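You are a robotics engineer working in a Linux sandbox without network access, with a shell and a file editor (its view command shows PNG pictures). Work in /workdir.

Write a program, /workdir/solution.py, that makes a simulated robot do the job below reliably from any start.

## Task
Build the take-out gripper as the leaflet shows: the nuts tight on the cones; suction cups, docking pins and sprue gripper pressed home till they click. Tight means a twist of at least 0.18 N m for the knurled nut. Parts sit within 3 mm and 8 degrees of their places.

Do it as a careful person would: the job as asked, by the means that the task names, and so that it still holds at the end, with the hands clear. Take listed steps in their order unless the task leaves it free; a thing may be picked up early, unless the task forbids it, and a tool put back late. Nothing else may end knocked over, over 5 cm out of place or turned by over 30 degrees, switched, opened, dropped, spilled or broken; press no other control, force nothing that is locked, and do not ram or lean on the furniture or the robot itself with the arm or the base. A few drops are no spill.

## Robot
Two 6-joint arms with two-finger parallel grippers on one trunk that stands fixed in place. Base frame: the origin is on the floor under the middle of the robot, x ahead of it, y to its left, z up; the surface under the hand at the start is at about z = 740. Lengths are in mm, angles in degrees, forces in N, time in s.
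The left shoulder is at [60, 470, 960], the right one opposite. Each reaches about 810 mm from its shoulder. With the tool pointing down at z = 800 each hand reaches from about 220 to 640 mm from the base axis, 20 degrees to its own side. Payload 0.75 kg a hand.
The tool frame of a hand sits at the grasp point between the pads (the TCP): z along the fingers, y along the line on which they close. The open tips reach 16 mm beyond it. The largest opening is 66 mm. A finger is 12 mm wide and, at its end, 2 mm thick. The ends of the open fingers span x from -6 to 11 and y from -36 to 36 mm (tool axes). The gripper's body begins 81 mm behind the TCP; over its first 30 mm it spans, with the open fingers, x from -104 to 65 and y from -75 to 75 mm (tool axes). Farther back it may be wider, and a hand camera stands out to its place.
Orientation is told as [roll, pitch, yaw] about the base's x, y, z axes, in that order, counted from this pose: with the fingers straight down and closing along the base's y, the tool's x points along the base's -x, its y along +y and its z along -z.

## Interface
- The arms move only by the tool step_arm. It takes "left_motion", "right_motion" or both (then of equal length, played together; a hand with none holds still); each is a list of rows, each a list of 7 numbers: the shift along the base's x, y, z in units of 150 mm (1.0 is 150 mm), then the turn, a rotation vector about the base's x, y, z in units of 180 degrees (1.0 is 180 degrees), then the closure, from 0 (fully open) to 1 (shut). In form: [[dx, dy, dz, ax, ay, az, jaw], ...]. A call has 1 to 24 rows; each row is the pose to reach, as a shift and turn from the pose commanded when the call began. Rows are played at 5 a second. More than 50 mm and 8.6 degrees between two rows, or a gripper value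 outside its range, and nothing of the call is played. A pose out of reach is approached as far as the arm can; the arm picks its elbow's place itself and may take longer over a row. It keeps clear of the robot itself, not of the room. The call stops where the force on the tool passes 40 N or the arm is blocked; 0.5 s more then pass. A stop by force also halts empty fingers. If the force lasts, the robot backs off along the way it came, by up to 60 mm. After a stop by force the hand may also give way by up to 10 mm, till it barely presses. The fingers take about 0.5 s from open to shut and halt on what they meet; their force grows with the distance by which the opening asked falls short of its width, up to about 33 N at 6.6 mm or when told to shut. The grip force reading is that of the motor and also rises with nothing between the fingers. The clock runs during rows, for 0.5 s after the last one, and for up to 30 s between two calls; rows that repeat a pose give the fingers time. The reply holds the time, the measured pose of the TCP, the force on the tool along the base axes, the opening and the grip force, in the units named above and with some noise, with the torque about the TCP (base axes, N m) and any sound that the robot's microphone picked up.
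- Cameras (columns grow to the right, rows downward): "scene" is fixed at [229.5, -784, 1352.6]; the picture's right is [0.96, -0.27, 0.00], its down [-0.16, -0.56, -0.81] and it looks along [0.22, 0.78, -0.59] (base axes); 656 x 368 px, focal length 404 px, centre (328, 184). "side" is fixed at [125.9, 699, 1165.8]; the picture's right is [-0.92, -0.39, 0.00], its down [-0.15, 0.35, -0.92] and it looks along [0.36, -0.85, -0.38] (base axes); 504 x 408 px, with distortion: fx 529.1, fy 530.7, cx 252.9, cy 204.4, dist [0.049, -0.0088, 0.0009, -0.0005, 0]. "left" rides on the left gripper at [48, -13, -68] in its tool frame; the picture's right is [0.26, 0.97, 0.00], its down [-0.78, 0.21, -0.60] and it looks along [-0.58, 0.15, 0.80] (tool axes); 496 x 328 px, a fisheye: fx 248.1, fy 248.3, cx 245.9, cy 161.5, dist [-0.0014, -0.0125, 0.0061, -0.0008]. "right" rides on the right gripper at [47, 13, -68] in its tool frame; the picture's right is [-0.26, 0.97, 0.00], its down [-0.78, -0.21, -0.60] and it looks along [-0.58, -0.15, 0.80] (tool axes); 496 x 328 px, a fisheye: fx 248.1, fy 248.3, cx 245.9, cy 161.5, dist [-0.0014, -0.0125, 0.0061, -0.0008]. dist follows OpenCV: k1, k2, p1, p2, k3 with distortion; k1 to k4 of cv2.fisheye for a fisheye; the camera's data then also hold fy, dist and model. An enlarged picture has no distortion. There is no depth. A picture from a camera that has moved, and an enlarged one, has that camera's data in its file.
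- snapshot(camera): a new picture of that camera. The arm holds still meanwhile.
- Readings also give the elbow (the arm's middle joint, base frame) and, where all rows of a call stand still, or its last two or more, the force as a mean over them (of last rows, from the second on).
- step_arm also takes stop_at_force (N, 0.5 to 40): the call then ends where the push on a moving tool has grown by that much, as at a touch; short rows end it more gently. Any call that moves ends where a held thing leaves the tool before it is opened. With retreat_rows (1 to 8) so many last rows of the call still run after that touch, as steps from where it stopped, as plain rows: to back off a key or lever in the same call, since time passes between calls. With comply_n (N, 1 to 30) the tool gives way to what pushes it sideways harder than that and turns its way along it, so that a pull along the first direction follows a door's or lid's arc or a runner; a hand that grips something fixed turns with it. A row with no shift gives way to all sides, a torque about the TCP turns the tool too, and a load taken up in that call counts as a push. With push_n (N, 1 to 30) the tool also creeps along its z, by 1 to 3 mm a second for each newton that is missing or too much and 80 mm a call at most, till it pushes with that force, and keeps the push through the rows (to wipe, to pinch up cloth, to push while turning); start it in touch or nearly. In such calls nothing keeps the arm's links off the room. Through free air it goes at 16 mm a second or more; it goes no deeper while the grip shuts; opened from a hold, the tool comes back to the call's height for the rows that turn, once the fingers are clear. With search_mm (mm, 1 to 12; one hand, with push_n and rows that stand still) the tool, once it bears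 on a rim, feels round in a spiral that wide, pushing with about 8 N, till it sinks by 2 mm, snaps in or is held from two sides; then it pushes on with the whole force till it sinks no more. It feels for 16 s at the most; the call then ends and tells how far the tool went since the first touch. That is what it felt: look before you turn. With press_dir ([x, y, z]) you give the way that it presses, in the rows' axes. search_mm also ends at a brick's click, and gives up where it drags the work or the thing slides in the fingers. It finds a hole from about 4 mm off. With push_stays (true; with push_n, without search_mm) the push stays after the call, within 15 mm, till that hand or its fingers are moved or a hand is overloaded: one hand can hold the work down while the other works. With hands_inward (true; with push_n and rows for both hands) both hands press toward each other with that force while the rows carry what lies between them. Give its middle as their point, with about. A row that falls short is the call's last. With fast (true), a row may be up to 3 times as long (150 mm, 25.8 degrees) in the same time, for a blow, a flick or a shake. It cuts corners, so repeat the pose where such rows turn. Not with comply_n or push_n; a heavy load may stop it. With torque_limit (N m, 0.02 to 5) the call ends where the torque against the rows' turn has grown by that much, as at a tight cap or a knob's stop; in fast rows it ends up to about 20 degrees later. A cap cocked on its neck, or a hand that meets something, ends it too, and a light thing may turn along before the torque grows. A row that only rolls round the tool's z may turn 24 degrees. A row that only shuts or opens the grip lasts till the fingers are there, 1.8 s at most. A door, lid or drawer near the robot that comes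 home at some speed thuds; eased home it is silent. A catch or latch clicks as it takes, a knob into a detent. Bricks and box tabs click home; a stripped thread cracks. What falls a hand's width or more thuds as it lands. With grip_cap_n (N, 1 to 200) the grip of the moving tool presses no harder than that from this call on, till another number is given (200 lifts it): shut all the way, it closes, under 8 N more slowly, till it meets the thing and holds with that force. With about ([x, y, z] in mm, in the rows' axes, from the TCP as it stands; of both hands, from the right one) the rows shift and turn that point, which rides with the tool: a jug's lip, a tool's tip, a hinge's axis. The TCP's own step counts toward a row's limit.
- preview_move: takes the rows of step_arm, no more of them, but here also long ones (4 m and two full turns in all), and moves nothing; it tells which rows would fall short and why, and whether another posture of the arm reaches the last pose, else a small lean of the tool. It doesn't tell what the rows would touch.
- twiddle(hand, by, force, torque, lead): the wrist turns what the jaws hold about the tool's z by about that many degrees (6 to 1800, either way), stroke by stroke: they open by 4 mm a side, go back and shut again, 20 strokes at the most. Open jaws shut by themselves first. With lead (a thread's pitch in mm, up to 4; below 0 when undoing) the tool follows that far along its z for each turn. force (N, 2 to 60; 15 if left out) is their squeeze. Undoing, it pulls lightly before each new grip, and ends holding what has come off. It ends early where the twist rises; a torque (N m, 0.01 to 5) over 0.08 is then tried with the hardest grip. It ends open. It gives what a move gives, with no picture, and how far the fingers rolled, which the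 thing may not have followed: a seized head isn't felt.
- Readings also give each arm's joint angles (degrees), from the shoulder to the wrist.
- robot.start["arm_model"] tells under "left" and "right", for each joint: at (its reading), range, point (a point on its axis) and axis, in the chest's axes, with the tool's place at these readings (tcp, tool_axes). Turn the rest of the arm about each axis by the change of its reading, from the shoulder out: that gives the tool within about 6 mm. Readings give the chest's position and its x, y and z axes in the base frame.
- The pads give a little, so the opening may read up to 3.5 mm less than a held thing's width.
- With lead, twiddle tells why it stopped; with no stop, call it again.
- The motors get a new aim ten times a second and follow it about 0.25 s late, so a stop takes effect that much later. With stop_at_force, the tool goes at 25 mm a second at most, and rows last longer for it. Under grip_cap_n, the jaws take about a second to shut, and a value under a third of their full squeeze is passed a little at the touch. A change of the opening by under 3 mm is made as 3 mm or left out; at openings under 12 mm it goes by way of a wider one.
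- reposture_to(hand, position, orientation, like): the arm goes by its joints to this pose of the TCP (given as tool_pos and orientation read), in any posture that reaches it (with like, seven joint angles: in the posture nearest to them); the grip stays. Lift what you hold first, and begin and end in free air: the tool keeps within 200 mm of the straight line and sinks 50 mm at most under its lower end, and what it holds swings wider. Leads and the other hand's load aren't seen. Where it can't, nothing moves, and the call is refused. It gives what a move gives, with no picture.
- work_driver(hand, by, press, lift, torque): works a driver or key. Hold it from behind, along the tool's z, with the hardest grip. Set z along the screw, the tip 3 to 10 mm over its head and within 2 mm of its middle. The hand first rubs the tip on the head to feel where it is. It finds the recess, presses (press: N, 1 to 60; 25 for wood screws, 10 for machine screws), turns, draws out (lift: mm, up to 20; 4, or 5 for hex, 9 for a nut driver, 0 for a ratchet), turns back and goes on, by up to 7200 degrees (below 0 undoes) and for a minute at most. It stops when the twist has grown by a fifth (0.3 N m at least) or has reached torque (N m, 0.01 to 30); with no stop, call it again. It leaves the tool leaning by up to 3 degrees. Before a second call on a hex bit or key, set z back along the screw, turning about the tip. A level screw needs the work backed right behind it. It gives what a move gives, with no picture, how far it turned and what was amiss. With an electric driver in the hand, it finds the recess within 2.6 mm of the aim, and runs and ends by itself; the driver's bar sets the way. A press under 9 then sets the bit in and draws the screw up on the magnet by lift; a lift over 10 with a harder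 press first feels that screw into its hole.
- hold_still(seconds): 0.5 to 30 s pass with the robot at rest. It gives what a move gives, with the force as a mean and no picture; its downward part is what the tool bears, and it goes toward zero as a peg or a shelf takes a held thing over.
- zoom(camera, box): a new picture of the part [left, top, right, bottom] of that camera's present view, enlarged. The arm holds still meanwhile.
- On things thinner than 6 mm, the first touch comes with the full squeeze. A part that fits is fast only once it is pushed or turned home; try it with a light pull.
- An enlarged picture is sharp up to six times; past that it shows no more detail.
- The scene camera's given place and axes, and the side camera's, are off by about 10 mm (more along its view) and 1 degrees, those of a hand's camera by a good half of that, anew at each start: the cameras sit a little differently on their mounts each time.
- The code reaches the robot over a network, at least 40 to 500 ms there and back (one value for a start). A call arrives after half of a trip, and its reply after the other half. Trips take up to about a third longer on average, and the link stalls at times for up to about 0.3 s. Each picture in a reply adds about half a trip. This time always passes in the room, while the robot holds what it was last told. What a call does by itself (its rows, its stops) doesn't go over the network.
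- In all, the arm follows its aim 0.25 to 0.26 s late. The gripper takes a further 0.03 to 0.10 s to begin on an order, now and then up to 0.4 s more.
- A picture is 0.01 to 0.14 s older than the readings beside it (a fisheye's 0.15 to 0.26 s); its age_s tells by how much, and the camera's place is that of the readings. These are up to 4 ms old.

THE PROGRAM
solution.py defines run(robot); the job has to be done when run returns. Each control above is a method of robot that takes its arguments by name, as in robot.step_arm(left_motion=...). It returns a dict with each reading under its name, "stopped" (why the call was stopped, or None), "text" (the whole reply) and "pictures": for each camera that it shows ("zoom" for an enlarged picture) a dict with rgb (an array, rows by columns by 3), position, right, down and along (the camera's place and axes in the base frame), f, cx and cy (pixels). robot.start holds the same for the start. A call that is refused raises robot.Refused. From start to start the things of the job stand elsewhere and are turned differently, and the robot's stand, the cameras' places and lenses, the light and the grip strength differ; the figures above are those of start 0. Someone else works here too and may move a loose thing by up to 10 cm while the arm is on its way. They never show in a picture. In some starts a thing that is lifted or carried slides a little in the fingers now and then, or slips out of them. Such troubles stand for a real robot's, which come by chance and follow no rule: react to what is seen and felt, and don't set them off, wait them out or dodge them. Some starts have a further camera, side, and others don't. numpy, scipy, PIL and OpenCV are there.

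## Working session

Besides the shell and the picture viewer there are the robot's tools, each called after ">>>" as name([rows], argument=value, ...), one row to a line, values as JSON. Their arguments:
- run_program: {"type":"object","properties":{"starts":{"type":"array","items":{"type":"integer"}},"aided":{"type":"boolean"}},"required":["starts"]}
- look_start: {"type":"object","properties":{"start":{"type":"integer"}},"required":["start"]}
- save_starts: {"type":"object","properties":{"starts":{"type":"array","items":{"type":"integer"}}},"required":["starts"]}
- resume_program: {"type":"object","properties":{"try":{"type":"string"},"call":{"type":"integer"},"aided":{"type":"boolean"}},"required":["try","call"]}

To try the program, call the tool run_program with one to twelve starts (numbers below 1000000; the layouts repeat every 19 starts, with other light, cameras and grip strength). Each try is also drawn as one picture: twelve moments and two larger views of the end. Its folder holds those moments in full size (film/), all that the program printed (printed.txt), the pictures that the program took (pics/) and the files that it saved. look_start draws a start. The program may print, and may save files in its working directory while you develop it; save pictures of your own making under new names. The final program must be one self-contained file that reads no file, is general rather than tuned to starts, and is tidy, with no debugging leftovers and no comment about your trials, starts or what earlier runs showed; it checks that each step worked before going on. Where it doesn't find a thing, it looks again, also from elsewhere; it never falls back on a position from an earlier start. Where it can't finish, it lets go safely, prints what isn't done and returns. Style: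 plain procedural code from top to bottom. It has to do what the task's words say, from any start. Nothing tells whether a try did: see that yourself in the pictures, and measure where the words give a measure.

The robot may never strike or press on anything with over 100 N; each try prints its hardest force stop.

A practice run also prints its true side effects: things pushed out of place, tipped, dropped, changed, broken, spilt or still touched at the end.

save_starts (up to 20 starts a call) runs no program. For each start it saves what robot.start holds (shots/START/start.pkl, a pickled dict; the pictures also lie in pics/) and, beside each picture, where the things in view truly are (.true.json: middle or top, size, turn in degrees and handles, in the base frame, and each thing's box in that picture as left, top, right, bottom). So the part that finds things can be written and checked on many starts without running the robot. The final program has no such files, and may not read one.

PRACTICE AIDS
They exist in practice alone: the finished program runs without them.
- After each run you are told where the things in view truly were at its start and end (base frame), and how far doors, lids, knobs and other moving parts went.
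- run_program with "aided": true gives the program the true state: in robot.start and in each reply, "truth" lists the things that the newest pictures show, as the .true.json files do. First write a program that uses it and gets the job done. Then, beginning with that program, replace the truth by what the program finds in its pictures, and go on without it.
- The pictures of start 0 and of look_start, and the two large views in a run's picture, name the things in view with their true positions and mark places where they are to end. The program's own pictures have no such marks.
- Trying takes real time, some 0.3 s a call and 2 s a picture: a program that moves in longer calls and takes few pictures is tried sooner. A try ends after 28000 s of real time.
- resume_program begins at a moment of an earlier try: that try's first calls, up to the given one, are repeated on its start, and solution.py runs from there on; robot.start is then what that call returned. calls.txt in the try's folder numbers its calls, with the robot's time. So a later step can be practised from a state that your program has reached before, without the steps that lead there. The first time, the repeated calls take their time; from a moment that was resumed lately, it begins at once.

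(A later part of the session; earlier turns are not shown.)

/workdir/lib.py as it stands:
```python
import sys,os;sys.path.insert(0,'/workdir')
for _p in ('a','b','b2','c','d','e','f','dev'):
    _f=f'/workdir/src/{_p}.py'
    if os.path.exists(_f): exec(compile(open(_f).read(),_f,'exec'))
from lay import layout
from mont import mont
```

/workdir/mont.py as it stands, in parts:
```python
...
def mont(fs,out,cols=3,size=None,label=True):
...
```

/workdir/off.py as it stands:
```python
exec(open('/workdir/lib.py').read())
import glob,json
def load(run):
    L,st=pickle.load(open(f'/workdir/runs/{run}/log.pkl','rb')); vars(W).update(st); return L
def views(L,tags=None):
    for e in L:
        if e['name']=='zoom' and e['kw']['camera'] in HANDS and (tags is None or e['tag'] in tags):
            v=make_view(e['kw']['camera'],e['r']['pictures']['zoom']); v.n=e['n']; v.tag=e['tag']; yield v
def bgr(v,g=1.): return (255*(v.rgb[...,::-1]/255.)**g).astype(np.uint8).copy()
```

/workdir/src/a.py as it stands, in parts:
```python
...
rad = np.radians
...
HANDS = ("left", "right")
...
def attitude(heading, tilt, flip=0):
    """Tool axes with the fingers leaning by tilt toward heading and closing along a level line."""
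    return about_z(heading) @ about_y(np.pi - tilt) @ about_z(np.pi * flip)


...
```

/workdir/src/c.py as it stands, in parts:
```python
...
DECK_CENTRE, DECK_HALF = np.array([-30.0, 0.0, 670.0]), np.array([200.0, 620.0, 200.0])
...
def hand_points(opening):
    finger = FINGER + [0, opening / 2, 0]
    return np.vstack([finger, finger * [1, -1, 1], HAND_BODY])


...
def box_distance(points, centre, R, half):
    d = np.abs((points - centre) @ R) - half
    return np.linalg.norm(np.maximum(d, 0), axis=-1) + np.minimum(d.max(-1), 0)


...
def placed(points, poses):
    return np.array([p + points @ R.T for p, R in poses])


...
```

```bash
cd /workdir && python3 - <<'E'
exec(open('/workdir/off.py').read())
L=load('009_start10')
for e in L:
    if e['name']=='preview_move':
        if e['n']<252 or e['n']>286: print(e['n'],{k:v for k,v in e['r'].items() if k!='text' and k!='pictures'},e['r']['text'][:330])
E
grep -n "out of reach" runs/009_start10/texts.txt | cut -c1-600 | head -5; ls runs/009_start10/pics | head -50
```

```text
232 {'stopped': None, 'right hand would fall short': "row 2 (row 2: the arm would meet the robot's body; short by 158.0 mm and 0.0 degrees; no clear posture reaches the last pose from here)", 'truth': [{'name': 'stand-off cone', 'centre': [277.0, 316.0, 751.0], 'size': [36.0, 34.0, 22.0], 'yaw': -45.0, 'tilt': 0, 'foot_top_z': [740.0, 762.0]}, {'name': 'stand-off cone', 'centre': [313.0, 34.0, 801.0], 'size': [36.0, 34.0, 22.0], 'yaw': -102.0, 'tilt': 0, 'foot_top_z': [790.0, 812.0]}, {'name': 'stand-off cone', 'centre': [375.0, 267.0, 751.0], 'size': [36.0, 34.0, 22.0], 'yaw': -99.0, 'tilt': 0, 'foot_top_z': [740.0, 762.0]}, {'name': 'stand-off cone', 'centre': [263.0, 133.0, 751.0], 'size': [36.0, 34.0, 22.0], 'yaw': 142.0, 'tilt': 0, 'foot_top_z':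 [740.0, 762.0]}, {'name': 'knurled nut', 'centre': [313.0, 33.0, 819.0], 'size': [27.0, 26.0, 14.0], 'yaw': 121.0, 'tilt': 0, 'foot_top_z': [812.0, 826.0]}, {'name': 'suction cup', 'centre': [397.0, -183.0, 753.0], 'size': [29.0, 28.0, 26.0], 'yaw': -32.0, 'tilt': 0, 'foot_top_z': [740.0, 766.0]}, {'name': 'knurled nut', 'centre': [470.0, -8.0, 747.0], 'size': [27.0, 26.0, 14.0], 'yaw': -168.0, 'tilt': 0, 'foot_top_z': [740.0, 754.0]}, {'name': 'suction cup', 'centre': [236.0, -360.0, 753.0], 'size': [29.0, 28.0, 26.0], 'yaw': 75.0, 'tilt': 0, 'foot_top_z': [740.0, 766.0]}, {'name': 'knurled nut', 'centre': [204.0, -36.0, 747.0], 'size': [27.0, 26.0, 14.0], 'yaw': -51.0, 'tilt': 0, 'foot_top_z': [740.0, 754.0]}, {'name': 'suction cup', 'centre': [313.0, 34.0, 849.0], 'size': [29.0, 28.0, 26.0], 'yaw': -169.0, 'tilt': 0, 'foot_top_z': [836.0, 862.0]}, {'name': 'knurled nut', 'centre': [458.0, 42.0, 747.0], 'size': [27.0, 26.0, 14.0], 'yaw': -130.0, 'tilt': 0, 'foot_top_z': [740.0, 754.0]}, {'name': 'suction cup', 'centre': [473.0, -114.0, 753.0], 'size': [29.0, 28.0, 26.0], 'yaw': -31.0, 'tilt': 0, 'foot_top_z': [740.0, 766.0]}, {'name': 'docking pin', 'centre': [220.0, -90.0, 786.0], 'size': [16.0, 16.0, 83.0], 'yaw': -90.0, 'tilt': 0, 'foot_top_z': [745.0, 828.0]}, {'name': 'docking pin', 'centre': [356.0, -110.0, 819.0], 'size': [16.0, 16.0, 83.0], 'yaw': -102.0, 'tilt': 1, 'foot_top_z': [777.0, 860.0]}, {'name': 'sprue gripper', 'centre': [207.0, 20.0, 780.0], 'size': [22.0, 22.0, 81.0], 'yaw': -160.0, 'tilt': 0, 'foot_top_z': [740.0, 821.0]}, {'name': 'leaflet', 'centre': [639.0, 46.0, 873.0], 'size': [420.0, 193.0, 265.0], 'yaw': -82.0, 'tilt': 0, 'foot_top_z': [740.0, 1005.0]}]} right hand would fall short: row 2 (row 2: the arm would meet the robot's body; short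 by 158.0 mm and 0.0 degrees; no clear posture reaches the last pose from here)
233 {'stopped': None, 'right hand would fall short': "row 2 (row 2: the arm would meet the robot's body; short by 150.0 mm and 0.0 degrees; no clear posture reaches the last pose from here)", 'truth': [{'name': 'stand-off cone', 'centre': [277.0, 316.0, 751.0], 'size': [36.0, 34.0, 22.0], 'yaw': -45.0, 'tilt': 0, 'foot_top_z': [740.0, 762.0]}, {'name': 'stand-off cone', 'centre': [313.0, 34.0, 801.0], 'size': [36.0, 34.0, 22.0], 'yaw': -102.0, 'tilt': 0, 'foot_top_z': [790.0, 812.0]}, {'name': 'stand-off cone', 'centre': [375.0, 267.0, 751.0], 'size': [36.0, 34.0, 22.0], 'yaw': -99.0, 'tilt': 0, 'foot_top_z': [740.0, 762.0]}, {'name': 'stand-off cone', 'centre': [263.0, 133.0, 751.0], 'size': [36.0, 34.0, 22.0], 'yaw': 142.0, 'tilt': 0, 'foot_top_z': [740.0, 762.0]}, {'name': 'knurled nut', 'centre': [313.0, 33.0, 819.0], 'size': [27.0, 26.0, 14.0], 'yaw': 121.0, 'tilt': 0, 'foot_top_z': [812.0, 826.0]}, {'name': 'suction cup', 'centre': [397.0, -183.0, 753.0], 'size': [29.0, 28.0, 26.0], 'yaw': -32.0, 'tilt': 0, 'foot_top_z': [740.0, 766.0]}, {'name': 'knurled nut', 'centre': [470.0, -8.0, 747.0], 'size': [27.0, 26.0, 14.0], 'yaw': -168.0, 'tilt': 0, 'foot_top_z': [740.0, 754.0]}, {'name': 'suction cup', 'centre': [236.0, -360.0, 753.0], 'size': [29.0, 28.0, 26.0], 'yaw': 75.0, 'tilt': 0, 'foot_top_z': [740.0, 766.0]}, {'name': 'knurled nut', 'centre': [204.0, -36.0, 747.0], 'size': [27.0, 26.0, 14.0], 'yaw': -51.0, 'tilt': 0, 'foot_top_z': [740.0, 754.0]}, {'name': 'suction cup', 'centre': [313.0, 34.0, 849.0], 'size': [29.0, 28.0, 26.0], 'yaw': -169.0, 'tilt': 0, 'foot_top_z': [836.0, 862.0]}, {'name': 'knurled nut', 'centre': [458.0, 42.0, 747.0], 'size': [27.0, 26.0, 14.0], 'yaw': -130.0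, 'tilt': 0, 'foot_top_z': [740.0, 754.0]}, {'name': 'suction cup', 'centre': [473.0, -114.0, 753.0], 'size': [29.0, 28.0, 26.0], 'yaw': -31.0, 'tilt': 0, 'foot_top_z': [740.0, 766.0]}, {'name': 'docking pin', 'centre': [220.0, -90.0, 786.0], 'size': [16.0, 16.0, 83.0], 'yaw': -90.0, 'tilt': 0, 'foot_top_z': [745.0, 828.0]}, {'name': 'docking pin', 'centre': [356.0, -110.0, 819.0], 'size': [16.0, 16.0, 83.0], 'yaw': -102.0, 'tilt': 1, 'foot_top_z': [777.0, 860.0]}, {'name': 'sprue gripper', 'centre': [207.0, 20.0, 780.0], 'size': [22.0, 22.0, 81.0], 'yaw': -160.0, 'tilt': 0, 'foot_top_z': [740.0, 821.0]}, {'name': 'leaflet', 'centre': [639.0, 46.0, 873.0], 'size': [420.0, 193.0, 265.0], 'yaw': -82.0, 'tilt': 0, 'foot_top_z': [740.0, 1005.0]}]} right hand would fall short: row 2 (row 2: the arm would meet the robot's body; short by 150.0 mm and 0.0 degrees; no clear posture reaches the last pose from here)
234 {'stopped': None, 'right hand would fall short': "row 2 (row 2: the arm would meet the robot's body; short by 109.0 mm and 0.0 degrees; no clear posture reaches the last pose from here)", 'truth': [{'name': 'stand-off cone', 'centre': [277.0, 316.0, 751.0], 'size': [36.0, 34.0, 22.0], 'yaw': -45.0, 'tilt': 0, 'foot_top_z': [740.0, 762.0]}, {'name': 'stand-off cone', 'centre': [313.0, 34.0, 801.0], 'size': [36.0, 34.0, 22.0], 'yaw': -102.0, 'tilt': 0, 'foot_top_z': [790.0, 812.0]}, {'name': 'stand-off cone', 'centre': [375.0, 267.0, 751.0], 'size': [36.0, 34.0, 22.0], 'yaw': -99.0, 'tilt': 0, 'foot_top_z': [740.0, 762.0]}, {'name': 'stand-off cone', 'centre': [263.0, 133.0, 751.0], 'size': [36.0, 34.0, 22.0], 'yaw': 142.0, 'tilt': 0, 'foot_top_z': [740.0, 762.0]}, {'name': 'knurled nut', 'centre': [313.0, 33.0, 819.0], 'size': [27.0, 26.0, 14.0], 'yaw': 121.0, 'tilt':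 0, 'foot_top_z': [812.0, 826.0]}, {'name': 'suction cup', 'centre': [397.0, -183.0, 753.0], 'size': [29.0, 28.0, 26.0], 'yaw': -32.0, 'tilt': 0, 'foot_top_z': [740.0, 766.0]}, {'name': 'knurled nut', 'centre': [470.0, -8.0, 747.0], 'size': [27.0, 26.0, 14.0], 'yaw': -168.0, 'tilt': 0, 'foot_top_z': [740.0, 754.0]}, {'name': 'suction cup', 'centre': [236.0, -360.0, 753.0], 'size': [29.0, 28.0, 26.0], 'yaw': 75.0, 'tilt': 0, 'foot_top_z': [740.0, 766.0]}, {'name': 'knurled nut', 'centre': [204.0, -36.0, 747.0], 'size': [27.0, 26.0, 14.0], 'yaw': -51.0, 'tilt': 0, 'foot_top_z': [740.0, 754.0]}, {'name': 'suction cup', 'centre': [313.0, 34.0, 849.0], 'size': [29.0, 28.0, 26.0], 'yaw': -169.0, 'tilt': 0, 'foot_top_z': [836.0, 862.0]}, {'name': 'knurled nut', 'centre': [458.0, 42.0, 747.0], 'size': [27.0, 26.0, 14.0], 'yaw': -130.0, 'tilt': 0, 'foot_top_z': [740.0, 754.0]}, {'name': 'suction cup', 'centre': [473.0, -114.0, 753.0], 'size': [29.0, 28.0, 26.0], 'yaw': -31.0, 'tilt': 0, 'foot_top_z': [740.0, 766.0]}, {'name': 'docking pin', 'centre': [220.0, -90.0, 786.0], 'size': [16.0, 16.0, 83.0], 'yaw': -90.0, 'tilt': 0, 'foot_top_z': [745.0, 828.0]}, {'name': 'docking pin', 'centre': [356.0, -110.0, 819.0], 'size': [16.0, 16.0, 83.0], 'yaw': -102.0, 'tilt': 1, 'foot_top_z': [777.0, 860.0]}, {'name': 'sprue gripper', 'centre': [207.0, 20.0, 780.0], 'size': [22.0, 22.0, 81.0], 'yaw': -160.0, 'tilt': 0, 'foot_top_z': [740.0, 821.0]}, {'name': 'leaflet', 'centre': [639.0, 46.0, 873.0], 'size': [420.0, 193.0, 265.0], 'yaw': -82.0, 'tilt': 0, 'foot_top_z': [740.0, 1005.0]}]} right hand would fall short: row 2 (row 2: the arm would meet the robot's body; short by 109.0 mm and 0.0 degrees; no clear posture reaches the last pose from here)
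235 {'stopped': None, 'right hand would fall short': "row 2 (row 2: the arm would meet the robot's body; short by 94.0 mm and 0.0 degrees; no clear posture reaches the last pose from here)", 'truth': [{'name': 'stand-off cone', 'centre': [277.0, 316.0, 751.0], 'size': [36.0, 34.0, 22.0], 'yaw': -45.0, 'tilt': 0, 'foot_top_z': [740.0, 762.0]}, {'name': 'stand-off cone', 'centre': [313.0, 34.0, 801.0], 'size': [36.0, 34.0, 22.0], 'yaw': -102.0, 'tilt': 0, 'foot_top_z': [790.0, 812.0]}, {'name': 'stand-off cone', 'centre': [375.0, 267.0, 751.0], 'size': [36.0, 34.0, 22.0], 'yaw': -99.0, 'tilt': 0, 'foot_top_z': [740.0, 762.0]}, {'name': 'stand-off cone', 'centre': [263.0, 133.0, 751.0], 'size': [36.0, 34.0, 22.0], 'yaw': 142.0, 'tilt': 0, 'foot_top_z': [740.0, 762.0]}, {'name': 'knurled nut', 'centre': [313.0, 33.0, 819.0], 'size': [27.0, 26.0, 14.0], 'yaw': 121.0, 'tilt': 0, 'foot_top_z': [812.0, 826.0]}, {'name': 'suction cup', 'centre': [397.0, -183.0, 753.0], 'size': [29.0, 28.0, 26.0], 'yaw': -32.0, 'tilt': 0, 'foot_top_z': [740.0, 766.0]}, {'name': 'knurled nut', 'centre': [470.0, -8.0, 747.0], 'size': [27.0, 26.0, 14.0], 'yaw': -168.0, 'tilt': 0, 'foot_top_z': [740.0, 754.0]}, {'name': 'suction cup', 'centre': [236.0, -360.0, 753.0], 'size': [29.0, 28.0, 26.0], 'yaw': 75.0, 'tilt': 0, 'foot_top_z': [740.0, 766.0]}, {'name': 'knurled nut', 'centre': [204.0, -36.0, 747.0], 'size': [27.0, 26.0, 14.0], 'yaw': -51.0, 'tilt': 0, 'foot_top_z': [740.0, 754.0]}, {'name': 'suction cup', 'centre': [313.0, 34.0, 849.0], 'size': [29.0, 28.0, 26.0], 'yaw': -169.0, 'tilt': 0, 'foot_top_z': [836.0, 862.0]}, {'name': 'knurled nut', 'centre': [458.0, 42.0, 747.0], 'size': [27.0, 26.0, 14.0], 'yaw': -130.0, 'tilt': 0, 'foot_top_z': [740.0, 754.0]}, {'name': 'suction cup', 'centre': [473.0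, -114.0, 753.0], 'size': [29.0, 28.0, 26.0], 'yaw': -31.0, 'tilt': 0, 'foot_top_z': [740.0, 766.0]}, {'name': 'docking pin', 'centre': [220.0, -90.0, 786.0], 'size': [16.0, 16.0, 83.0], 'yaw': -90.0, 'tilt': 0, 'foot_top_z': [745.0, 828.0]}, {'name': 'docking pin', 'centre': [356.0, -110.0, 819.0], 'size': [16.0, 16.0, 83.0], 'yaw': -102.0, 'tilt': 1, 'foot_top_z': [777.0, 860.0]}, {'name': 'sprue gripper', 'centre': [207.0, 20.0, 780.0], 'size': [22.0, 22.0, 81.0], 'yaw': -160.0, 'tilt': 0, 'foot_top_z': [740.0, 821.0]}, {'name': 'leaflet', 'centre': [639.0, 46.0, 873.0], 'size': [420.0, 193.0, 265.0], 'yaw': -82.0, 'tilt': 0, 'foot_top_z': [740.0, 1005.0]}]} right hand would fall short: row 2 (row 2: the arm would meet the robot's body; short by 94.0 mm and 0.0 degrees; no clear posture reaches the last pose from here)
236 {'stopped': None, 'right hand would fall short': "row 2 (row 2: the arm would meet the robot's body; short by 51.0 mm and 0.0 degrees; no clear posture reaches the last pose from here)", 'truth': [{'name': 'stand-off cone', 'centre': [277.0, 316.0, 751.0], 'size': [36.0, 34.0, 22.0], 'yaw': -45.0, 'tilt': 0, 'foot_top_z': [740.0, 762.0]}, {'name': 'stand-off cone', 'centre': [313.0, 34.0, 801.0], 'size': [36.0, 34.0, 22.0], 'yaw': -102.0, 'tilt': 0, 'foot_top_z': [790.0, 812.0]}, {'name': 'stand-off cone', 'centre': [375.0, 267.0, 751.0], 'size': [36.0, 34.0, 22.0], 'yaw': -99.0, 'tilt': 0, 'foot_top_z': [740.0, 762.0]}, {'name': 'stand-off cone', 'centre': [263.0, 133.0, 751.0], 'size': [36.0, 34.0, 22.0], 'yaw': 142.0, 'tilt': 0, 'foot_top_z': [740.0, 762.0]}, {'name': 'knurled nut', 'centre': [313.0, 33.0, 819.0], 'size': [27.0, 26.0, 14.0], 'yaw': 121.0, 'tilt': 0, 'foot_top_z': [812.0, 826.0]}, {'name': 'suction cup', 'centre': [397.0, -183.0,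 753.0], 'size': [29.0, 28.0, 26.0], 'yaw': -32.0, 'tilt': 0, 'foot_top_z': [740.0, 766.0]}, {'name': 'knurled nut', 'centre': [470.0, -8.0, 747.0], 'size': [27.0, 26.0, 14.0], 'yaw': -168.0, 'tilt': 0, 'foot_top_z': [740.0, 754.0]}, {'name': 'suction cup', 'centre': [236.0, -360.0, 753.0], 'size': [29.0, 28.0, 26.0], 'yaw': 75.0, 'tilt': 0, 'foot_top_z': [740.0, 766.0]}, {'name': 'knurled nut', 'centre': [204.0, -36.0, 747.0], 'size': [27.0, 26.0, 14.0], 'yaw': -51.0, 'tilt': 0, 'foot_top_z': [740.0, 754.0]}, {'name': 'suction cup', 'centre': [313.0, 34.0, 849.0], 'size': [29.0, 28.0, 26.0], 'yaw': -169.0, 'tilt': 0, 'foot_top_z': [836.0, 862.0]}, {'name': 'knurled nut', 'centre': [458.0, 42.0, 747.0], 'size': [27.0, 26.0, 14.0], 'yaw': -130.0, 'tilt': 0, 'foot_top_z': [740.0, 754.0]}, {'name': 'suction cup', 'centre': [473.0, -114.0, 753.0], 'size': [29.0, 28.0, 26.0], 'yaw': -31.0, 'tilt': 0, 'foot_top_z': [740.0, 766.0]}, {'name': 'docking pin', 'centre': [220.0, -90.0, 786.0], 'size': [16.0, 16.0, 83.0], 'yaw': -90.0, 'tilt': 0, 'foot_top_z': [745.0, 828.0]}, {'name': 'docking pin', 'centre': [356.0, -110.0, 819.0], 'size': [16.0, 16.0, 83.0], 'yaw': -102.0, 'tilt': 1, 'foot_top_z': [777.0, 860.0]}, {'name': 'sprue gripper', 'centre': [207.0, 20.0, 780.0], 'size': [22.0, 22.0, 81.0], 'yaw': -160.0, 'tilt': 0, 'foot_top_z': [740.0, 821.0]}, {'name': 'leaflet', 'centre': [639.0, 46.0, 873.0], 'size': [420.0, 193.0, 265.0], 'yaw': -82.0, 'tilt': 0, 'foot_top_z': [740.0, 1005.0]}]} right hand would fall short: row 2 (row 2: the arm would meet the robot's body; short by 51.0 mm and 0.0 degrees; no clear posture reaches the last pose from here)
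237 {'stopped': None, 'right hand would fall short': "row 2 (row 2: the arm would meet the robot's body; short by 158.0 mm and 0.0 degrees; no clear posture reaches the last pose from here)", 'truth': [{'name': 'stand-off cone', 'centre': [277.0, 316.0, 751.0], 'size': [36.0, 34.0, 22.0], 'yaw': -45.0, 'tilt': 0, 'foot_top_z': [740.0, 762.0]}, {'name': 'stand-off cone', 'centre': [313.0, 34.0, 801.0], 'size': [36.0, 34.0, 22.0], 'yaw': -102.0, 'tilt': 0, 'foot_top_z': [790.0, 812.0]}, {'name': 'stand-off cone', 'centre': [375.0, 267.0, 751.0], 'size': [36.0, 34.0, 22.0], 'yaw': -99.0, 'tilt': 0, 'foot_top_z': [740.0, 762.0]}, {'name': 'stand-off cone', 'centre': [263.0, 133.0, 751.0], 'size': [36.0, 34.0, 22.0], 'yaw': 142.0, 'tilt': 0, 'foot_top_z': [740.0, 762.0]}, {'name': 'knurled nut', 'centre': [313.0, 33.0, 819.0], 'size': [27.0, 26.0, 14.0], 'yaw': 121.0, 'tilt': 0, 'foot_top_z': [812.0, 826.0]}, {'name': 'suction cup', 'centre': [397.0, -183.0, 753.0], 'size': [29.0, 28.0, 26.0], 'yaw': -32.0, 'tilt': 0, 'foot_top_z': [740.0, 766.0]}, {'name': 'knurled nut', 'centre': [470.0, -8.0, 747.0], 'size': [27.0, 26.0, 14.0], 'yaw': -168.0, 'tilt': 0, 'foot_top_z': [740.0, 754.0]}, {'name': 'suction cup', 'centre': [236.0, -360.0, 753.0], 'size': [29.0, 28.0, 26.0], 'yaw': 75.0, 'tilt': 0, 'foot_top_z': [740.0, 766.0]}, {'name': 'knurled nut', 'centre': [204.0, -36.0, 747.0], 'size': [27.0, 26.0, 14.0], 'yaw': -51.0, 'tilt': 0, 'foot_top_z': [740.0, 754.0]}, {'name': 'suction cup', 'centre': [313.0, 34.0, 849.0], 'size': [29.0, 28.0, 26.0], 'yaw': -169.0, 'tilt': 0, 'foot_top_z': [836.0, 862.0]}, {'name': 'knurled nut', 'centre': [458.0, 42.0, 747.0], 'size': [27.0, 26.0, 14.0], 'yaw': -130.0, 'tilt': 0, 'foot_top_z': [740.0, 754.0]}, {'name': 'suction cup', 'centre': [473.0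, -114.0, 753.0], 'size': [29.0, 28.0, 26.0], 'yaw': -31.0, 'tilt': 0, 'foot_top_z': [740.0, 766.0]}, {'name': 'docking pin', 'centre': [220.0, -90.0, 786.0], 'size': [16.0, 16.0, 83.0], 'yaw': -90.0, 'tilt': 0, 'foot_top_z': [745.0, 828.0]}, {'name': 'docking pin', 'centre': [356.0, -110.0, 819.0], 'size': [16.0, 16.0, 83.0], 'yaw': -102.0, 'tilt': 1, 'foot_top_z': [777.0, 860.0]}, {'name': 'sprue gripper', 'centre': [207.0, 20.0, 780.0], 'size': [22.0, 22.0, 81.0], 'yaw': -160.0, 'tilt': 0, 'foot_top_z': [740.0, 821.0]}, {'name': 'leaflet', 'centre': [639.0, 46.0, 873.0], 'size': [420.0, 193.0, 265.0], 'yaw': -82.0, 'tilt': 0, 'foot_top_z': [740.0, 1005.0]}]} right hand would fall short: row 2 (row 2: the arm would meet the robot's body; short by 158.0 mm and 0.0 degrees; no clear posture reaches the last pose from here)
< truncated lines 7-20 >
... hand would fall short: row 2 (row 2: the arm would meet the robot's body; short by 44.0 mm and 0.0 degrees; no clear posture reaches the last pose from here)
287 {'stopped': None, 'right hand would fall short': "row 2 (row 2: the arm would meet the robot's body; short by 113.0 mm and 0.0 degrees; no clear posture reaches the last pose from here)", 'truth': [{'name': 'stand-off cone', 'centre': [277.0, 316.0, 751.0], 'size': [36.0, 34.0, 22.0], 'yaw': -45.0, 'tilt': 0, 'foot_top_z': [740.0, 762.0]}, {'name': 'stand-off cone', 'centre': [313.0, 34.0, 801.0], 'size': [36.0, 34.0, 22.0], 'yaw': -102.0, 'tilt': 0, 'foot_top_z': [790.0, 812.0]}, {'name': 'stand-off cone', 'centre': [375.0, 267.0, 751.0], 'size': [36.0, 34.0, 22.0], 'yaw': -99.0, 'tilt': 0, 'foot_top_z': [740.0, 762.0]}, {'name': 'stand-off cone', 'centre': [263.0, 133.0, 751.0], 'size': [36.0, 34.0, 22.0], 'yaw': 142.0, 'tilt': 0, 'foot_top_z': [740.0, 762.0]}, {'name':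 'knurled nut', 'centre': [313.0, 33.0, 819.0], 'size': [27.0, 26.0, 14.0], 'yaw': 121.0, 'tilt': 0, 'foot_top_z': [812.0, 826.0]}, {'name': 'suction cup', 'centre': [397.0, -183.0, 753.0], 'size': [29.0, 28.0, 26.0], 'yaw': -32.0, 'tilt': 0, 'foot_top_z': [740.0, 766.0]}, {'name': 'knurled nut', 'centre': [470.0, -8.0, 747.0], 'size': [27.0, 26.0, 14.0], 'yaw': -168.0, 'tilt': 0, 'foot_top_z': [740.0, 754.0]}, {'name': 'suction cup', 'centre': [236.0, -360.0, 753.0], 'size': [29.0, 28.0, 26.0], 'yaw': 75.0, 'tilt': 0, 'foot_top_z': [740.0, 766.0]}, {'name': 'knurled nut', 'centre': [204.0, -36.0, 747.0], 'size': [27.0, 26.0, 14.0], 'yaw': -51.0, 'tilt': 0, 'foot_top_z': [740.0, 754.0]}, {'name': 'suction cup', 'centre': [313.0, 34.0, 849.0], 'size': [29.0, 28.0, 26.0], 'yaw': -169.0, 'tilt': 0, 'foot_top_z': [836.0, 862.0]}, {'name': 'knurled nut', 'centre': [458.0, 42.0, 747.0], 'size': [27.0, 26.0, 14.0], 'yaw': -130.0, 'tilt': 0, 'foot_top_z': [740.0, 754.0]}, {'name': 'suction cup', 'centre': [473.0, -114.0, 753.0], 'size': [29.0, 28.0, 26.0], 'yaw': -31.0, 'tilt': 0, 'foot_top_z': [740.0, 766.0]}, {'name': 'docking pin', 'centre': [220.0, -90.0, 786.0], 'size': [16.0, 16.0, 83.0], 'yaw': -90.0, 'tilt': 0, 'foot_top_z': [745.0, 828.0]}, {'name': 'docking pin', 'centre': [356.0, -110.0, 819.0], 'size': [16.0, 16.0, 83.0], 'yaw': -102.0, 'tilt': 1, 'foot_top_z': [777.0, 860.0]}, {'name': 'sprue gripper', 'centre': [207.0, 20.0, 780.0], 'size': [22.0, 22.0, 81.0], 'yaw': -160.0, 'tilt': 0, 'foot_top_z': [740.0, 821.0]}, {'name': 'leaflet', 'centre': [639.0, 46.0, 873.0], 'size': [420.0, 193.0, 265.0], 'yaw': -82.0, 'tilt': 0, 'foot_top_z': [740.0, 1005.0]}]} right hand would fall short: row 2 (row 2: the arm would meet the robot's body; short by 113.0 mm and 0.0 degrees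; no clear posture reaches the last pose from here)
288 {'stopped': None, 'right hand would fall short': "row 2 (row 2: the arm would meet the robot's body; short by 110.0 mm and 0.0 degrees; no clear posture reaches the last pose from here)", 'truth': [{'name': 'stand-off cone', 'centre': [277.0, 316.0, 751.0], 'size': [36.0, 34.0, 22.0], 'yaw': -45.0, 'tilt': 0, 'foot_top_z': [740.0, 762.0]}, {'name': 'stand-off cone', 'centre': [313.0, 34.0, 801.0], 'size': [36.0, 34.0, 22.0], 'yaw': -102.0, 'tilt': 0, 'foot_top_z': [790.0, 812.0]}, {'name': 'stand-off cone', 'centre': [375.0, 267.0, 751.0], 'size': [36.0, 34.0, 22.0], 'yaw': -99.0, 'tilt': 0, 'foot_top_z': [740.0, 762.0]}, {'name': 'stand-off cone', 'centre': [263.0, 133.0, 751.0], 'size': [36.0, 34.0, 22.0], 'yaw': 142.0, 'tilt': 0, 'foot_top_z': [740.0, 762.0]}, {'name': 'knurled nut', 'centre': [313.0, 33.0, 819.0], 'size': [27.0, 26.0, 14.0], 'yaw': 121.0, 'tilt': 0, 'foot_top_z': [812.0, 826.0]}, {'name': 'suction cup', 'centre': [397.0, -183.0, 753.0], 'size': [29.0, 28.0, 26.0], 'yaw': -32.0, 'tilt': 0, 'foot_top_z': [740.0, 766.0]}, {'name': 'knurled nut', 'centre': [470.0, -8.0, 747.0], 'size': [27.0, 26.0, 14.0], 'yaw': -168.0, 'tilt': 0, 'foot_top_z': [740.0, 754.0]}, {'name': 'suction cup', 'centre': [236.0, -360.0, 753.0], 'size': [29.0, 28.0, 26.0], 'yaw': 75.0, 'tilt': 0, 'foot_top_z': [740.0, 766.0]}, {'name': 'knurled nut', 'centre': [204.0, -36.0, 747.0], 'size': [27.0, 26.0, 14.0], 'yaw': -51.0, 'tilt': 0, 'foot_top_z': [740.0, 754.0]}, {'name': 'suction cup', 'centre': [313.0, 34.0, 849.0], 'size': [29.0, 28.0, 26.0], 'yaw': -169.0, 'tilt': 0, 'foot_top_z': [836.0, 862.0]}, {'name': 'knurled nut', 'centre': [458.0, 42.0, 747.0], 'size': [27.0, 26.0, 14.0], 'yaw': -130.0, 'tilt': 0, 'foot_top_z': [740.0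, 754.0]}, {'name': 'suction cup', 'centre': [473.0, -114.0, 753.0], 'size': [29.0, 28.0, 26.0], 'yaw': -31.0, 'tilt': 0, 'foot_top_z': [740.0, 766.0]}, {'name': 'docking pin', 'centre': [220.0, -90.0, 786.0], 'size': [16.0, 16.0, 83.0], 'yaw': -90.0, 'tilt': 0, 'foot_top_z': [745.0, 828.0]}, {'name': 'docking pin', 'centre': [356.0, -110.0, 819.0], 'size': [16.0, 16.0, 83.0], 'yaw': -102.0, 'tilt': 1, 'foot_top_z': [777.0, 860.0]}, {'name': 'sprue gripper', 'centre': [207.0, 20.0, 780.0], 'size': [22.0, 22.0, 81.0], 'yaw': -160.0, 'tilt': 0, 'foot_top_z': [740.0, 821.0]}, {'name': 'leaflet', 'centre': [639.0, 46.0, 873.0], 'size': [420.0, 193.0, 265.0], 'yaw': -82.0, 'tilt': 0, 'foot_top_z': [740.0, 1005.0]}]} right hand would fall short: row 2 (row 2: the arm would meet the robot's body; short by 110.0 mm and 0.0 degrees; no clear posture reaches the last pose from here)
289 {'stopped': None, 'right hand would fall short': "row 2 (row 2: the arm would meet the robot's body; short by 105.0 mm and 0.0 degrees; no clear posture reaches the last pose from here)", 'truth': [{'name': 'stand-off cone', 'centre': [277.0, 316.0, 751.0], 'size': [36.0, 34.0, 22.0], 'yaw': -45.0, 'tilt': 0, 'foot_top_z': [740.0, 762.0]}, {'name': 'stand-off cone', 'centre': [313.0, 34.0, 801.0], 'size': [36.0, 34.0, 22.0], 'yaw': -102.0, 'tilt': 0, 'foot_top_z': [790.0, 812.0]}, {'name': 'stand-off cone', 'centre': [375.0, 267.0, 751.0], 'size': [36.0, 34.0, 22.0], 'yaw': -99.0, 'tilt': 0, 'foot_top_z': [740.0, 762.0]}, {'name': 'stand-off cone', 'centre': [263.0, 133.0, 751.0], 'size': [36.0, 34.0, 22.0], 'yaw': 142.0, 'tilt': 0, 'foot_top_z': [740.0, 762.0]}, {'name': 'knurled nut', 'centre': [313.0, 33.0, 819.0], 'size': [27.0, 26.0, 14.0], 'yaw': 121.0, 'tilt': 0, 'foot_top_z': [812.0, 826.0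]}, {'name': 'suction cup', 'centre': [397.0, -183.0, 753.0], 'size': [29.0, 28.0, 26.0], 'yaw': -32.0, 'tilt': 0, 'foot_top_z': [740.0, 766.0]}, {'name': 'knurled nut', 'centre': [470.0, -8.0, 747.0], 'size': [27.0, 26.0, 14.0], 'yaw': -168.0, 'tilt': 0, 'foot_top_z': [740.0, 754.0]}, {'name': 'suction cup', 'centre': [236.0, -360.0, 753.0], 'size': [29.0, 28.0, 26.0], 'yaw': 75.0, 'tilt': 0, 'foot_top_z': [740.0, 766.0]}, {'name': 'knurled nut', 'centre': [204.0, -36.0, 747.0], 'size': [27.0, 26.0, 14.0], 'yaw': -51.0, 'tilt': 0, 'foot_top_z': [740.0, 754.0]}, {'name': 'suction cup', 'centre': [313.0, 34.0, 849.0], 'size': [29.0, 28.0, 26.0], 'yaw': -169.0, 'tilt': 0, 'foot_top_z': [836.0, 862.0]}, {'name': 'knurled nut', 'centre': [458.0, 42.0, 747.0], 'size': [27.0, 26.0, 14.0], 'yaw': -130.0, 'tilt': 0, 'foot_top_z': [740.0, 754.0]}, {'name': 'suction cup', 'centre': [473.0, -114.0, 753.0], 'size': [29.0, 28.0, 26.0], 'yaw': -31.0, 'tilt': 0, 'foot_top_z': [740.0, 766.0]}, {'name': 'docking pin', 'centre': [220.0, -90.0, 786.0], 'size': [16.0, 16.0, 83.0], 'yaw': -90.0, 'tilt': 0, 'foot_top_z': [745.0, 828.0]}, {'name': 'docking pin', 'centre': [356.0, -110.0, 819.0], 'size': [16.0, 16.0, 83.0], 'yaw': -102.0, 'tilt': 1, 'foot_top_z': [777.0, 860.0]}, {'name': 'sprue gripper', 'centre': [207.0, 20.0, 780.0], 'size': [22.0, 22.0, 81.0], 'yaw': -160.0, 'tilt': 0, 'foot_top_z': [740.0, 821.0]}, {'name': 'leaflet', 'centre': [639.0, 46.0, 873.0], 'size': [420.0, 193.0, 265.0], 'yaw': -82.0, 'tilt': 0, 'foot_top_z': [740.0, 1005.0]}]} right hand would fall short: row 2 (row 2: the arm would meet the robot's body; short by 105.0 mm and 0.0 degrees; no clear posture reaches the last pose from here)
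290 {'stopped': None, 'every row is in reach': '', 'truth': [{'name': 'stand-off cone', 'centre': [277.0, 316.0, 751.0], 'size': [36.0, 34.0, 22.0], 'yaw': -45.0, 'tilt': 0, 'foot_top_z': [740.0, 762.0]}, {'name': 'stand-off cone', 'centre': [313.0, 34.0, 801.0], 'size': [36.0, 34.0, 22.0], 'yaw': -102.0, 'tilt': 0, 'foot_top_z': [790.0, 812.0]}, {'name': 'stand-off cone', 'centre': [375.0, 267.0, 751.0], 'size': [36.0, 34.0, 22.0], 'yaw': -99.0, 'tilt': 0, 'foot_top_z': [740.0, 762.0]}, {'name': 'stand-off cone', 'centre': [263.0, 133.0, 751.0], 'size': [36.0, 34.0, 22.0], 'yaw': 142.0, 'tilt': 0, 'foot_top_z': [740.0, 762.0]}, {'name': 'knurled nut', 'centre': [313.0, 33.0, 819.0], 'size': [27.0, 26.0, 14.0], 'yaw': 121.0, 'tilt': 0, 'foot_top_z': [812.0, 826.0]}, {'name': 'suction cup', 'centre': [397.0, -183.0, 753.0], 'size': [29.0, 28.0, 26.0], 'yaw': -32.0, 'tilt': 0, 'foot_top_z': [740.0, 766.0]}, {'name': 'knurled nut', 'centre': [470.0, -8.0, 747.0], 'size': [27.0, 26.0, 14.0], 'yaw': -168.0, 'tilt': 0, 'foot_top_z': [740.0, 754.0]}, {'name': 'suction cup', 'centre': [236.0, -360.0, 753.0], 'size': [29.0, 28.0, 26.0], 'yaw': 75.0, 'tilt': 0, 'foot_top_z': [740.0, 766.0]}, {'name': 'knurled nut', 'centre': [204.0, -36.0, 747.0], 'size': [27.0, 26.0, 14.0], 'yaw': -51.0, 'tilt': 0, 'foot_top_z': [740.0, 754.0]}, {'name': 'suction cup', 'centre': [313.0, 34.0, 849.0], 'size': [29.0, 28.0, 26.0], 'yaw': -169.0, 'tilt': 0, 'foot_top_z': [836.0, 862.0]}, {'name': 'knurled nut', 'centre': [458.0, 42.0, 747.0], 'size': [27.0, 26.0, 14.0], 'yaw': -130.0, 'tilt': 0, 'foot_top_z': [740.0, 754.0]}, {'name': 'suction cup', 'centre': [473.0, -114.0, 753.0], 'size': [29.0, 28.0, 26.0], 'yaw': -31.0, 'tilt': 0, 'foot_top_z': [740.0, 766.0]}, {'name': 'docking pin', 'centre': [220.0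, -90.0, 786.0], 'size': [16.0, 16.0, 83.0], 'yaw': -90.0, 'tilt': 0, 'foot_top_z': [745.0, 828.0]}, {'name': 'docking pin', 'centre': [356.0, -110.0, 819.0], 'size': [16.0, 16.0, 83.0], 'yaw': -102.0, 'tilt': 1, 'foot_top_z': [777.0, 860.0]}, {'name': 'sprue gripper', 'centre': [207.0, 20.0, 780.0], 'size': [22.0, 22.0, 81.0], 'yaw': -160.0, 'tilt': 0, 'foot_top_z': [740.0, 821.0]}, {'name': 'leaflet', 'centre': [639.0, 46.0, 873.0], 'size': [420.0, 193.0, 265.0], 'yaw': -82.0, 'tilt': 0, 'foot_top_z': [740.0, 1005.0]}]} every row is in reach
291 {'stopped': None, 'every row is in reach': '', 'truth': [{'name': 'stand-off cone', 'centre': [277.0, 316.0, 751.0], 'size': [36.0, 34.0, 22.0], 'yaw': -45.0, 'tilt': 0, 'foot_top_z': [740.0, 762.0]}, {'name': 'stand-off cone', 'centre': [313.0, 34.0, 801.0], 'size': [36.0, 34.0, 22.0], 'yaw': -102.0, 'tilt': 0, 'foot_top_z': [790.0, 812.0]}, {'name': 'stand-off cone', 'centre': [375.0, 267.0, 751.0], 'size': [36.0, 34.0, 22.0], 'yaw': -99.0, 'tilt': 0, 'foot_top_z': [740.0, 762.0]}, {'name': 'stand-off cone', 'centre': [263.0, 133.0, 751.0], 'size': [36.0, 34.0, 22.0], 'yaw': 142.0, 'tilt': 0, 'foot_top_z': [740.0, 762.0]}, {'name': 'knurled nut', 'centre': [313.0, 33.0, 819.0], 'size': [27.0, 26.0, 14.0], 'yaw': 121.0, 'tilt': 0, 'foot_top_z': [812.0, 826.0]}, {'name': 'suction cup', 'centre': [397.0, -183.0, 753.0], 'size': [29.0, 28.0, 26.0], 'yaw': -32.0, 'tilt': 0, 'foot_top_z': [740.0, 766.0]}, {'name': 'knurled nut', 'centre': [470.0, -8.0, 747.0], 'size': [27.0, 26.0, 14.0], 'yaw': -168.0, 'tilt': 0, 'foot_top_z': [740.0, 754.0]}, {'name': 'suction cup', 'centre': [236.0, -360.0, 753.0], 'size': [29.0, 28.0, 26.0], 'yaw': 75.0, 'tilt': 0, 'foot_top_z': [740.0, 766.0]}, {'name': 'knurled nut', 'centre': [204.0, -36.0, 747.0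], 'size': [27.0, 26.0, 14.0], 'yaw': -51.0, 'tilt': 0, 'foot_top_z': [740.0, 754.0]}, {'name': 'suction cup', 'centre': [313.0, 34.0, 849.0], 'size': [29.0, 28.0, 26.0], 'yaw': -169.0, 'tilt': 0, 'foot_top_z': [836.0, 862.0]}, {'name': 'knurled nut', 'centre': [458.0, 42.0, 747.0], 'size': [27.0, 26.0, 14.0], 'yaw': -130.0, 'tilt': 0, 'foot_top_z': [740.0, 754.0]}, {'name': 'suction cup', 'centre': [473.0, -114.0, 753.0], 'size': [29.0, 28.0, 26.0], 'yaw': -31.0, 'tilt': 0, 'foot_top_z': [740.0, 766.0]}, {'name': 'docking pin', 'centre': [220.0, -90.0, 786.0], 'size': [16.0, 16.0, 83.0], 'yaw': -90.0, 'tilt': 0, 'foot_top_z': [745.0, 828.0]}, {'name': 'docking pin', 'centre': [356.0, -110.0, 819.0], 'size': [16.0, 16.0, 83.0], 'yaw': -102.0, 'tilt': 1, 'foot_top_z': [777.0, 860.0]}, {'name': 'sprue gripper', 'centre': [207.0, 20.0, 780.0], 'size': [22.0, 22.0, 81.0], 'yaw': -160.0, 'tilt': 0, 'foot_top_z': [740.0, 821.0]}, {'name': 'leaflet', 'centre': [639.0, 46.0, 873.0], 'size': [420.0, 193.0, 265.0], 'yaw': -82.0, 'tilt': 0, 'foot_top_z': [740.0, 1005.0]}]} every row is in reach
92:296 over t=534.8 step_arm {'left_motion': (8, [-0.0768, 0.0147, -0.4143, 0.0011, 0.0067, -0.0029, 0.4545])} stopped=None | left hand out of reach, approached as far as the arm can: row 5 (row 5: the arm would meet the robot's body; short by 6.0 mm and 0.0 degrees)
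93:297 down t=536.0 step_arm {'left_motion': (2, [-0.0144, -0.017, -0.2598, -0.0102, 0.0011, 0.0067, 0.4545])} stopped=None | left hand out of reach, approached as far as the arm can: row 1 (row 1: the arm would meet the robot's body; short by 39.0 mm and 2.0 degrees)
94:298 down t=537.2 step_arm {'left_motion': (2, [-0.0131, -0.0183, -0.2585, -0.0105, 0.0007, 0.0067, 0.4545])} stopped=None | left hand out of reach, approached as far as the arm can: row 1 (row 1: the arm would meet the robot's body; short by 39.0 mm and 2.0 degrees)
95:299 down t=538.4 step_arm {'left_motion': (2, [-0.0124, -0.019, -0.2572, -0.0105, 0.0007, 0.0067, 0.4545])} stopped=None | left hand out of reach, approached as far as the arm can: row 1 (row 1: the arm would meet the robot's body; short by 39.0 mm and 2.0 degrees)
248_zoom.json
248_zoom.png
256_zoom.json
256_zoom.png
260_zoom.json
260_zoom.png
264_zoom.json
264_zoom.png
276_zoom.json
276_zoom.png
341_zoom.json
341_zoom.png
350_zoom.json
350_zoom.png
352_zoom.json
352_zoom.png
359_zoom.json
359_zoom.png
369_zoom.json
369_zoom.png
373_zoom.json
373_zoom.png
```

```bash
cd /workdir && python3 - <<'E'
exec(open('/workdir/off.py').read())
import re
L=load('009_start10'); P=[e for e in L if e['name']=='preview_move']; k=0
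for hdg,tilt in ((0,0),(90,0),(90,30),(150,35)):
    for y in (-450,-250,0):
        out=[]
        for z in (760,800,850,900,950):
            m=re.findall(r'row 2: ([^;]*); short by ([\d.]+)',P[k]['r']['text']); k+=1
            if not m: out.append('   ok      '); continue
            x=80+float(m[0][1]); R=attitude(rad(hdg),rad(tilt)); pts=placed(hand_points(66),[(np.array([x,y,z]),R)])[0]
            out.append('%3d:%4.0f %s'%(x,box_distance(pts,DECK_CENTRE,np.eye(3),DECK_HALF).min(),'body' if 'body' in m[0][0] else m[0][0][-4:]))
        print(hdg,tilt,y,*out)
E
```

```text
0 0 -450 238:  -3 body 230:   1 body 189:   1 body 174:  14 body 131:  64 body
0 0 -250 238:  -3 body 197:  -4 body 189:   1 body    ok          ok      
0 0 0 238:  -3 body 197:  -4 body 189:   1 body    ok          ok      
90 0 -450 253:   6 body 244:  11 body 201: -13 body 166:  14 body 124:  64 body
90 0 -250 254:   7 body 201: -27 body 181: -27 body    ok          ok      
90 0 0 253:   6 body 201: -27 body 180: -28 body    ok          ok      
90 30 -450 253:   6 body 248:   1 body 229:   1 body 166:  12 body 134:  62 body
90 30 -250 254:   7 body 204: -26 body 181: -29 body    ok          ok      
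90 30 0 254:   7 body 204: -26 body 180: -29 body    ok          ok      
150 35 -450 193:  -5 body 190:  -8 body 185: -13 body 174:  12 body 134:  62 body
150 35 -250 193:  -5 body 190:  -8 body 185: -13 body    ok          ok      
150 35 0 193:  -5 body 190:  -8 body 185: -13 body    ok          ok      
```

```bash
cd /workdir && python3 - <<'E'
exec(open('/workdir/off.py').read())
for r in ('006','007','008','009'):
    L=load(r+'_start10'); print(r,[(e['n'],e['tag']) for e in L if e['name']=='zoom' and e['kw']['camera'] in HANDS and e['tag']!='cal'])
L=load('006_start10'); V=[v for v in views(L) if v.tag!='cal'][:4]
L=load('009_start10'); V+=[v for v in views(L) if v.n>290][:4]
mont([bgr(v) for v in V],'v/a.png',4,380)
E
```

```text
006 [(24, 'hover'), (32, 'lifted'), (34, 'to plate'), (37, 'settled'), (47, 'hover'), (55, 'lifted'), (57, 'to plate'), (63, 'settled'), (69, 'down 34')]
007 [(73, 'down 25'), (75, 'turned'), (77, 'open'), (84, 'open'), (91, 'open'), (98, 'open'), (105, 'open'), (112, 'open'), (119, 'open'), (126, 'open'), (133, 'open')]
008 [(153, 'twist'), (160, 'hover'), (166, 'lifted'), (168, 'to plate'), (174, 'aimed'), (184, 'down 18.25'), (188, 'up'), (190, 'hover'), (197, 'lifted'), (199, 'to plate'), (204, 'aimed'), (214, 'down -38'), (218, 'up'), (220, 'hover'), (228, 'lifted'), (230, 'to plate'), (241, 'aimed'), (251, 'down -38'), (255, 'up')]
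009 [(211, 'push 12'), (215, 'up'), (219, 'top'), (230, 'unload'), (294, 'hover'), (302, 'lifted'), (304, 'to plate'), (311, 'aimed'), (320, 'push 18'), (324, 'up')]
```

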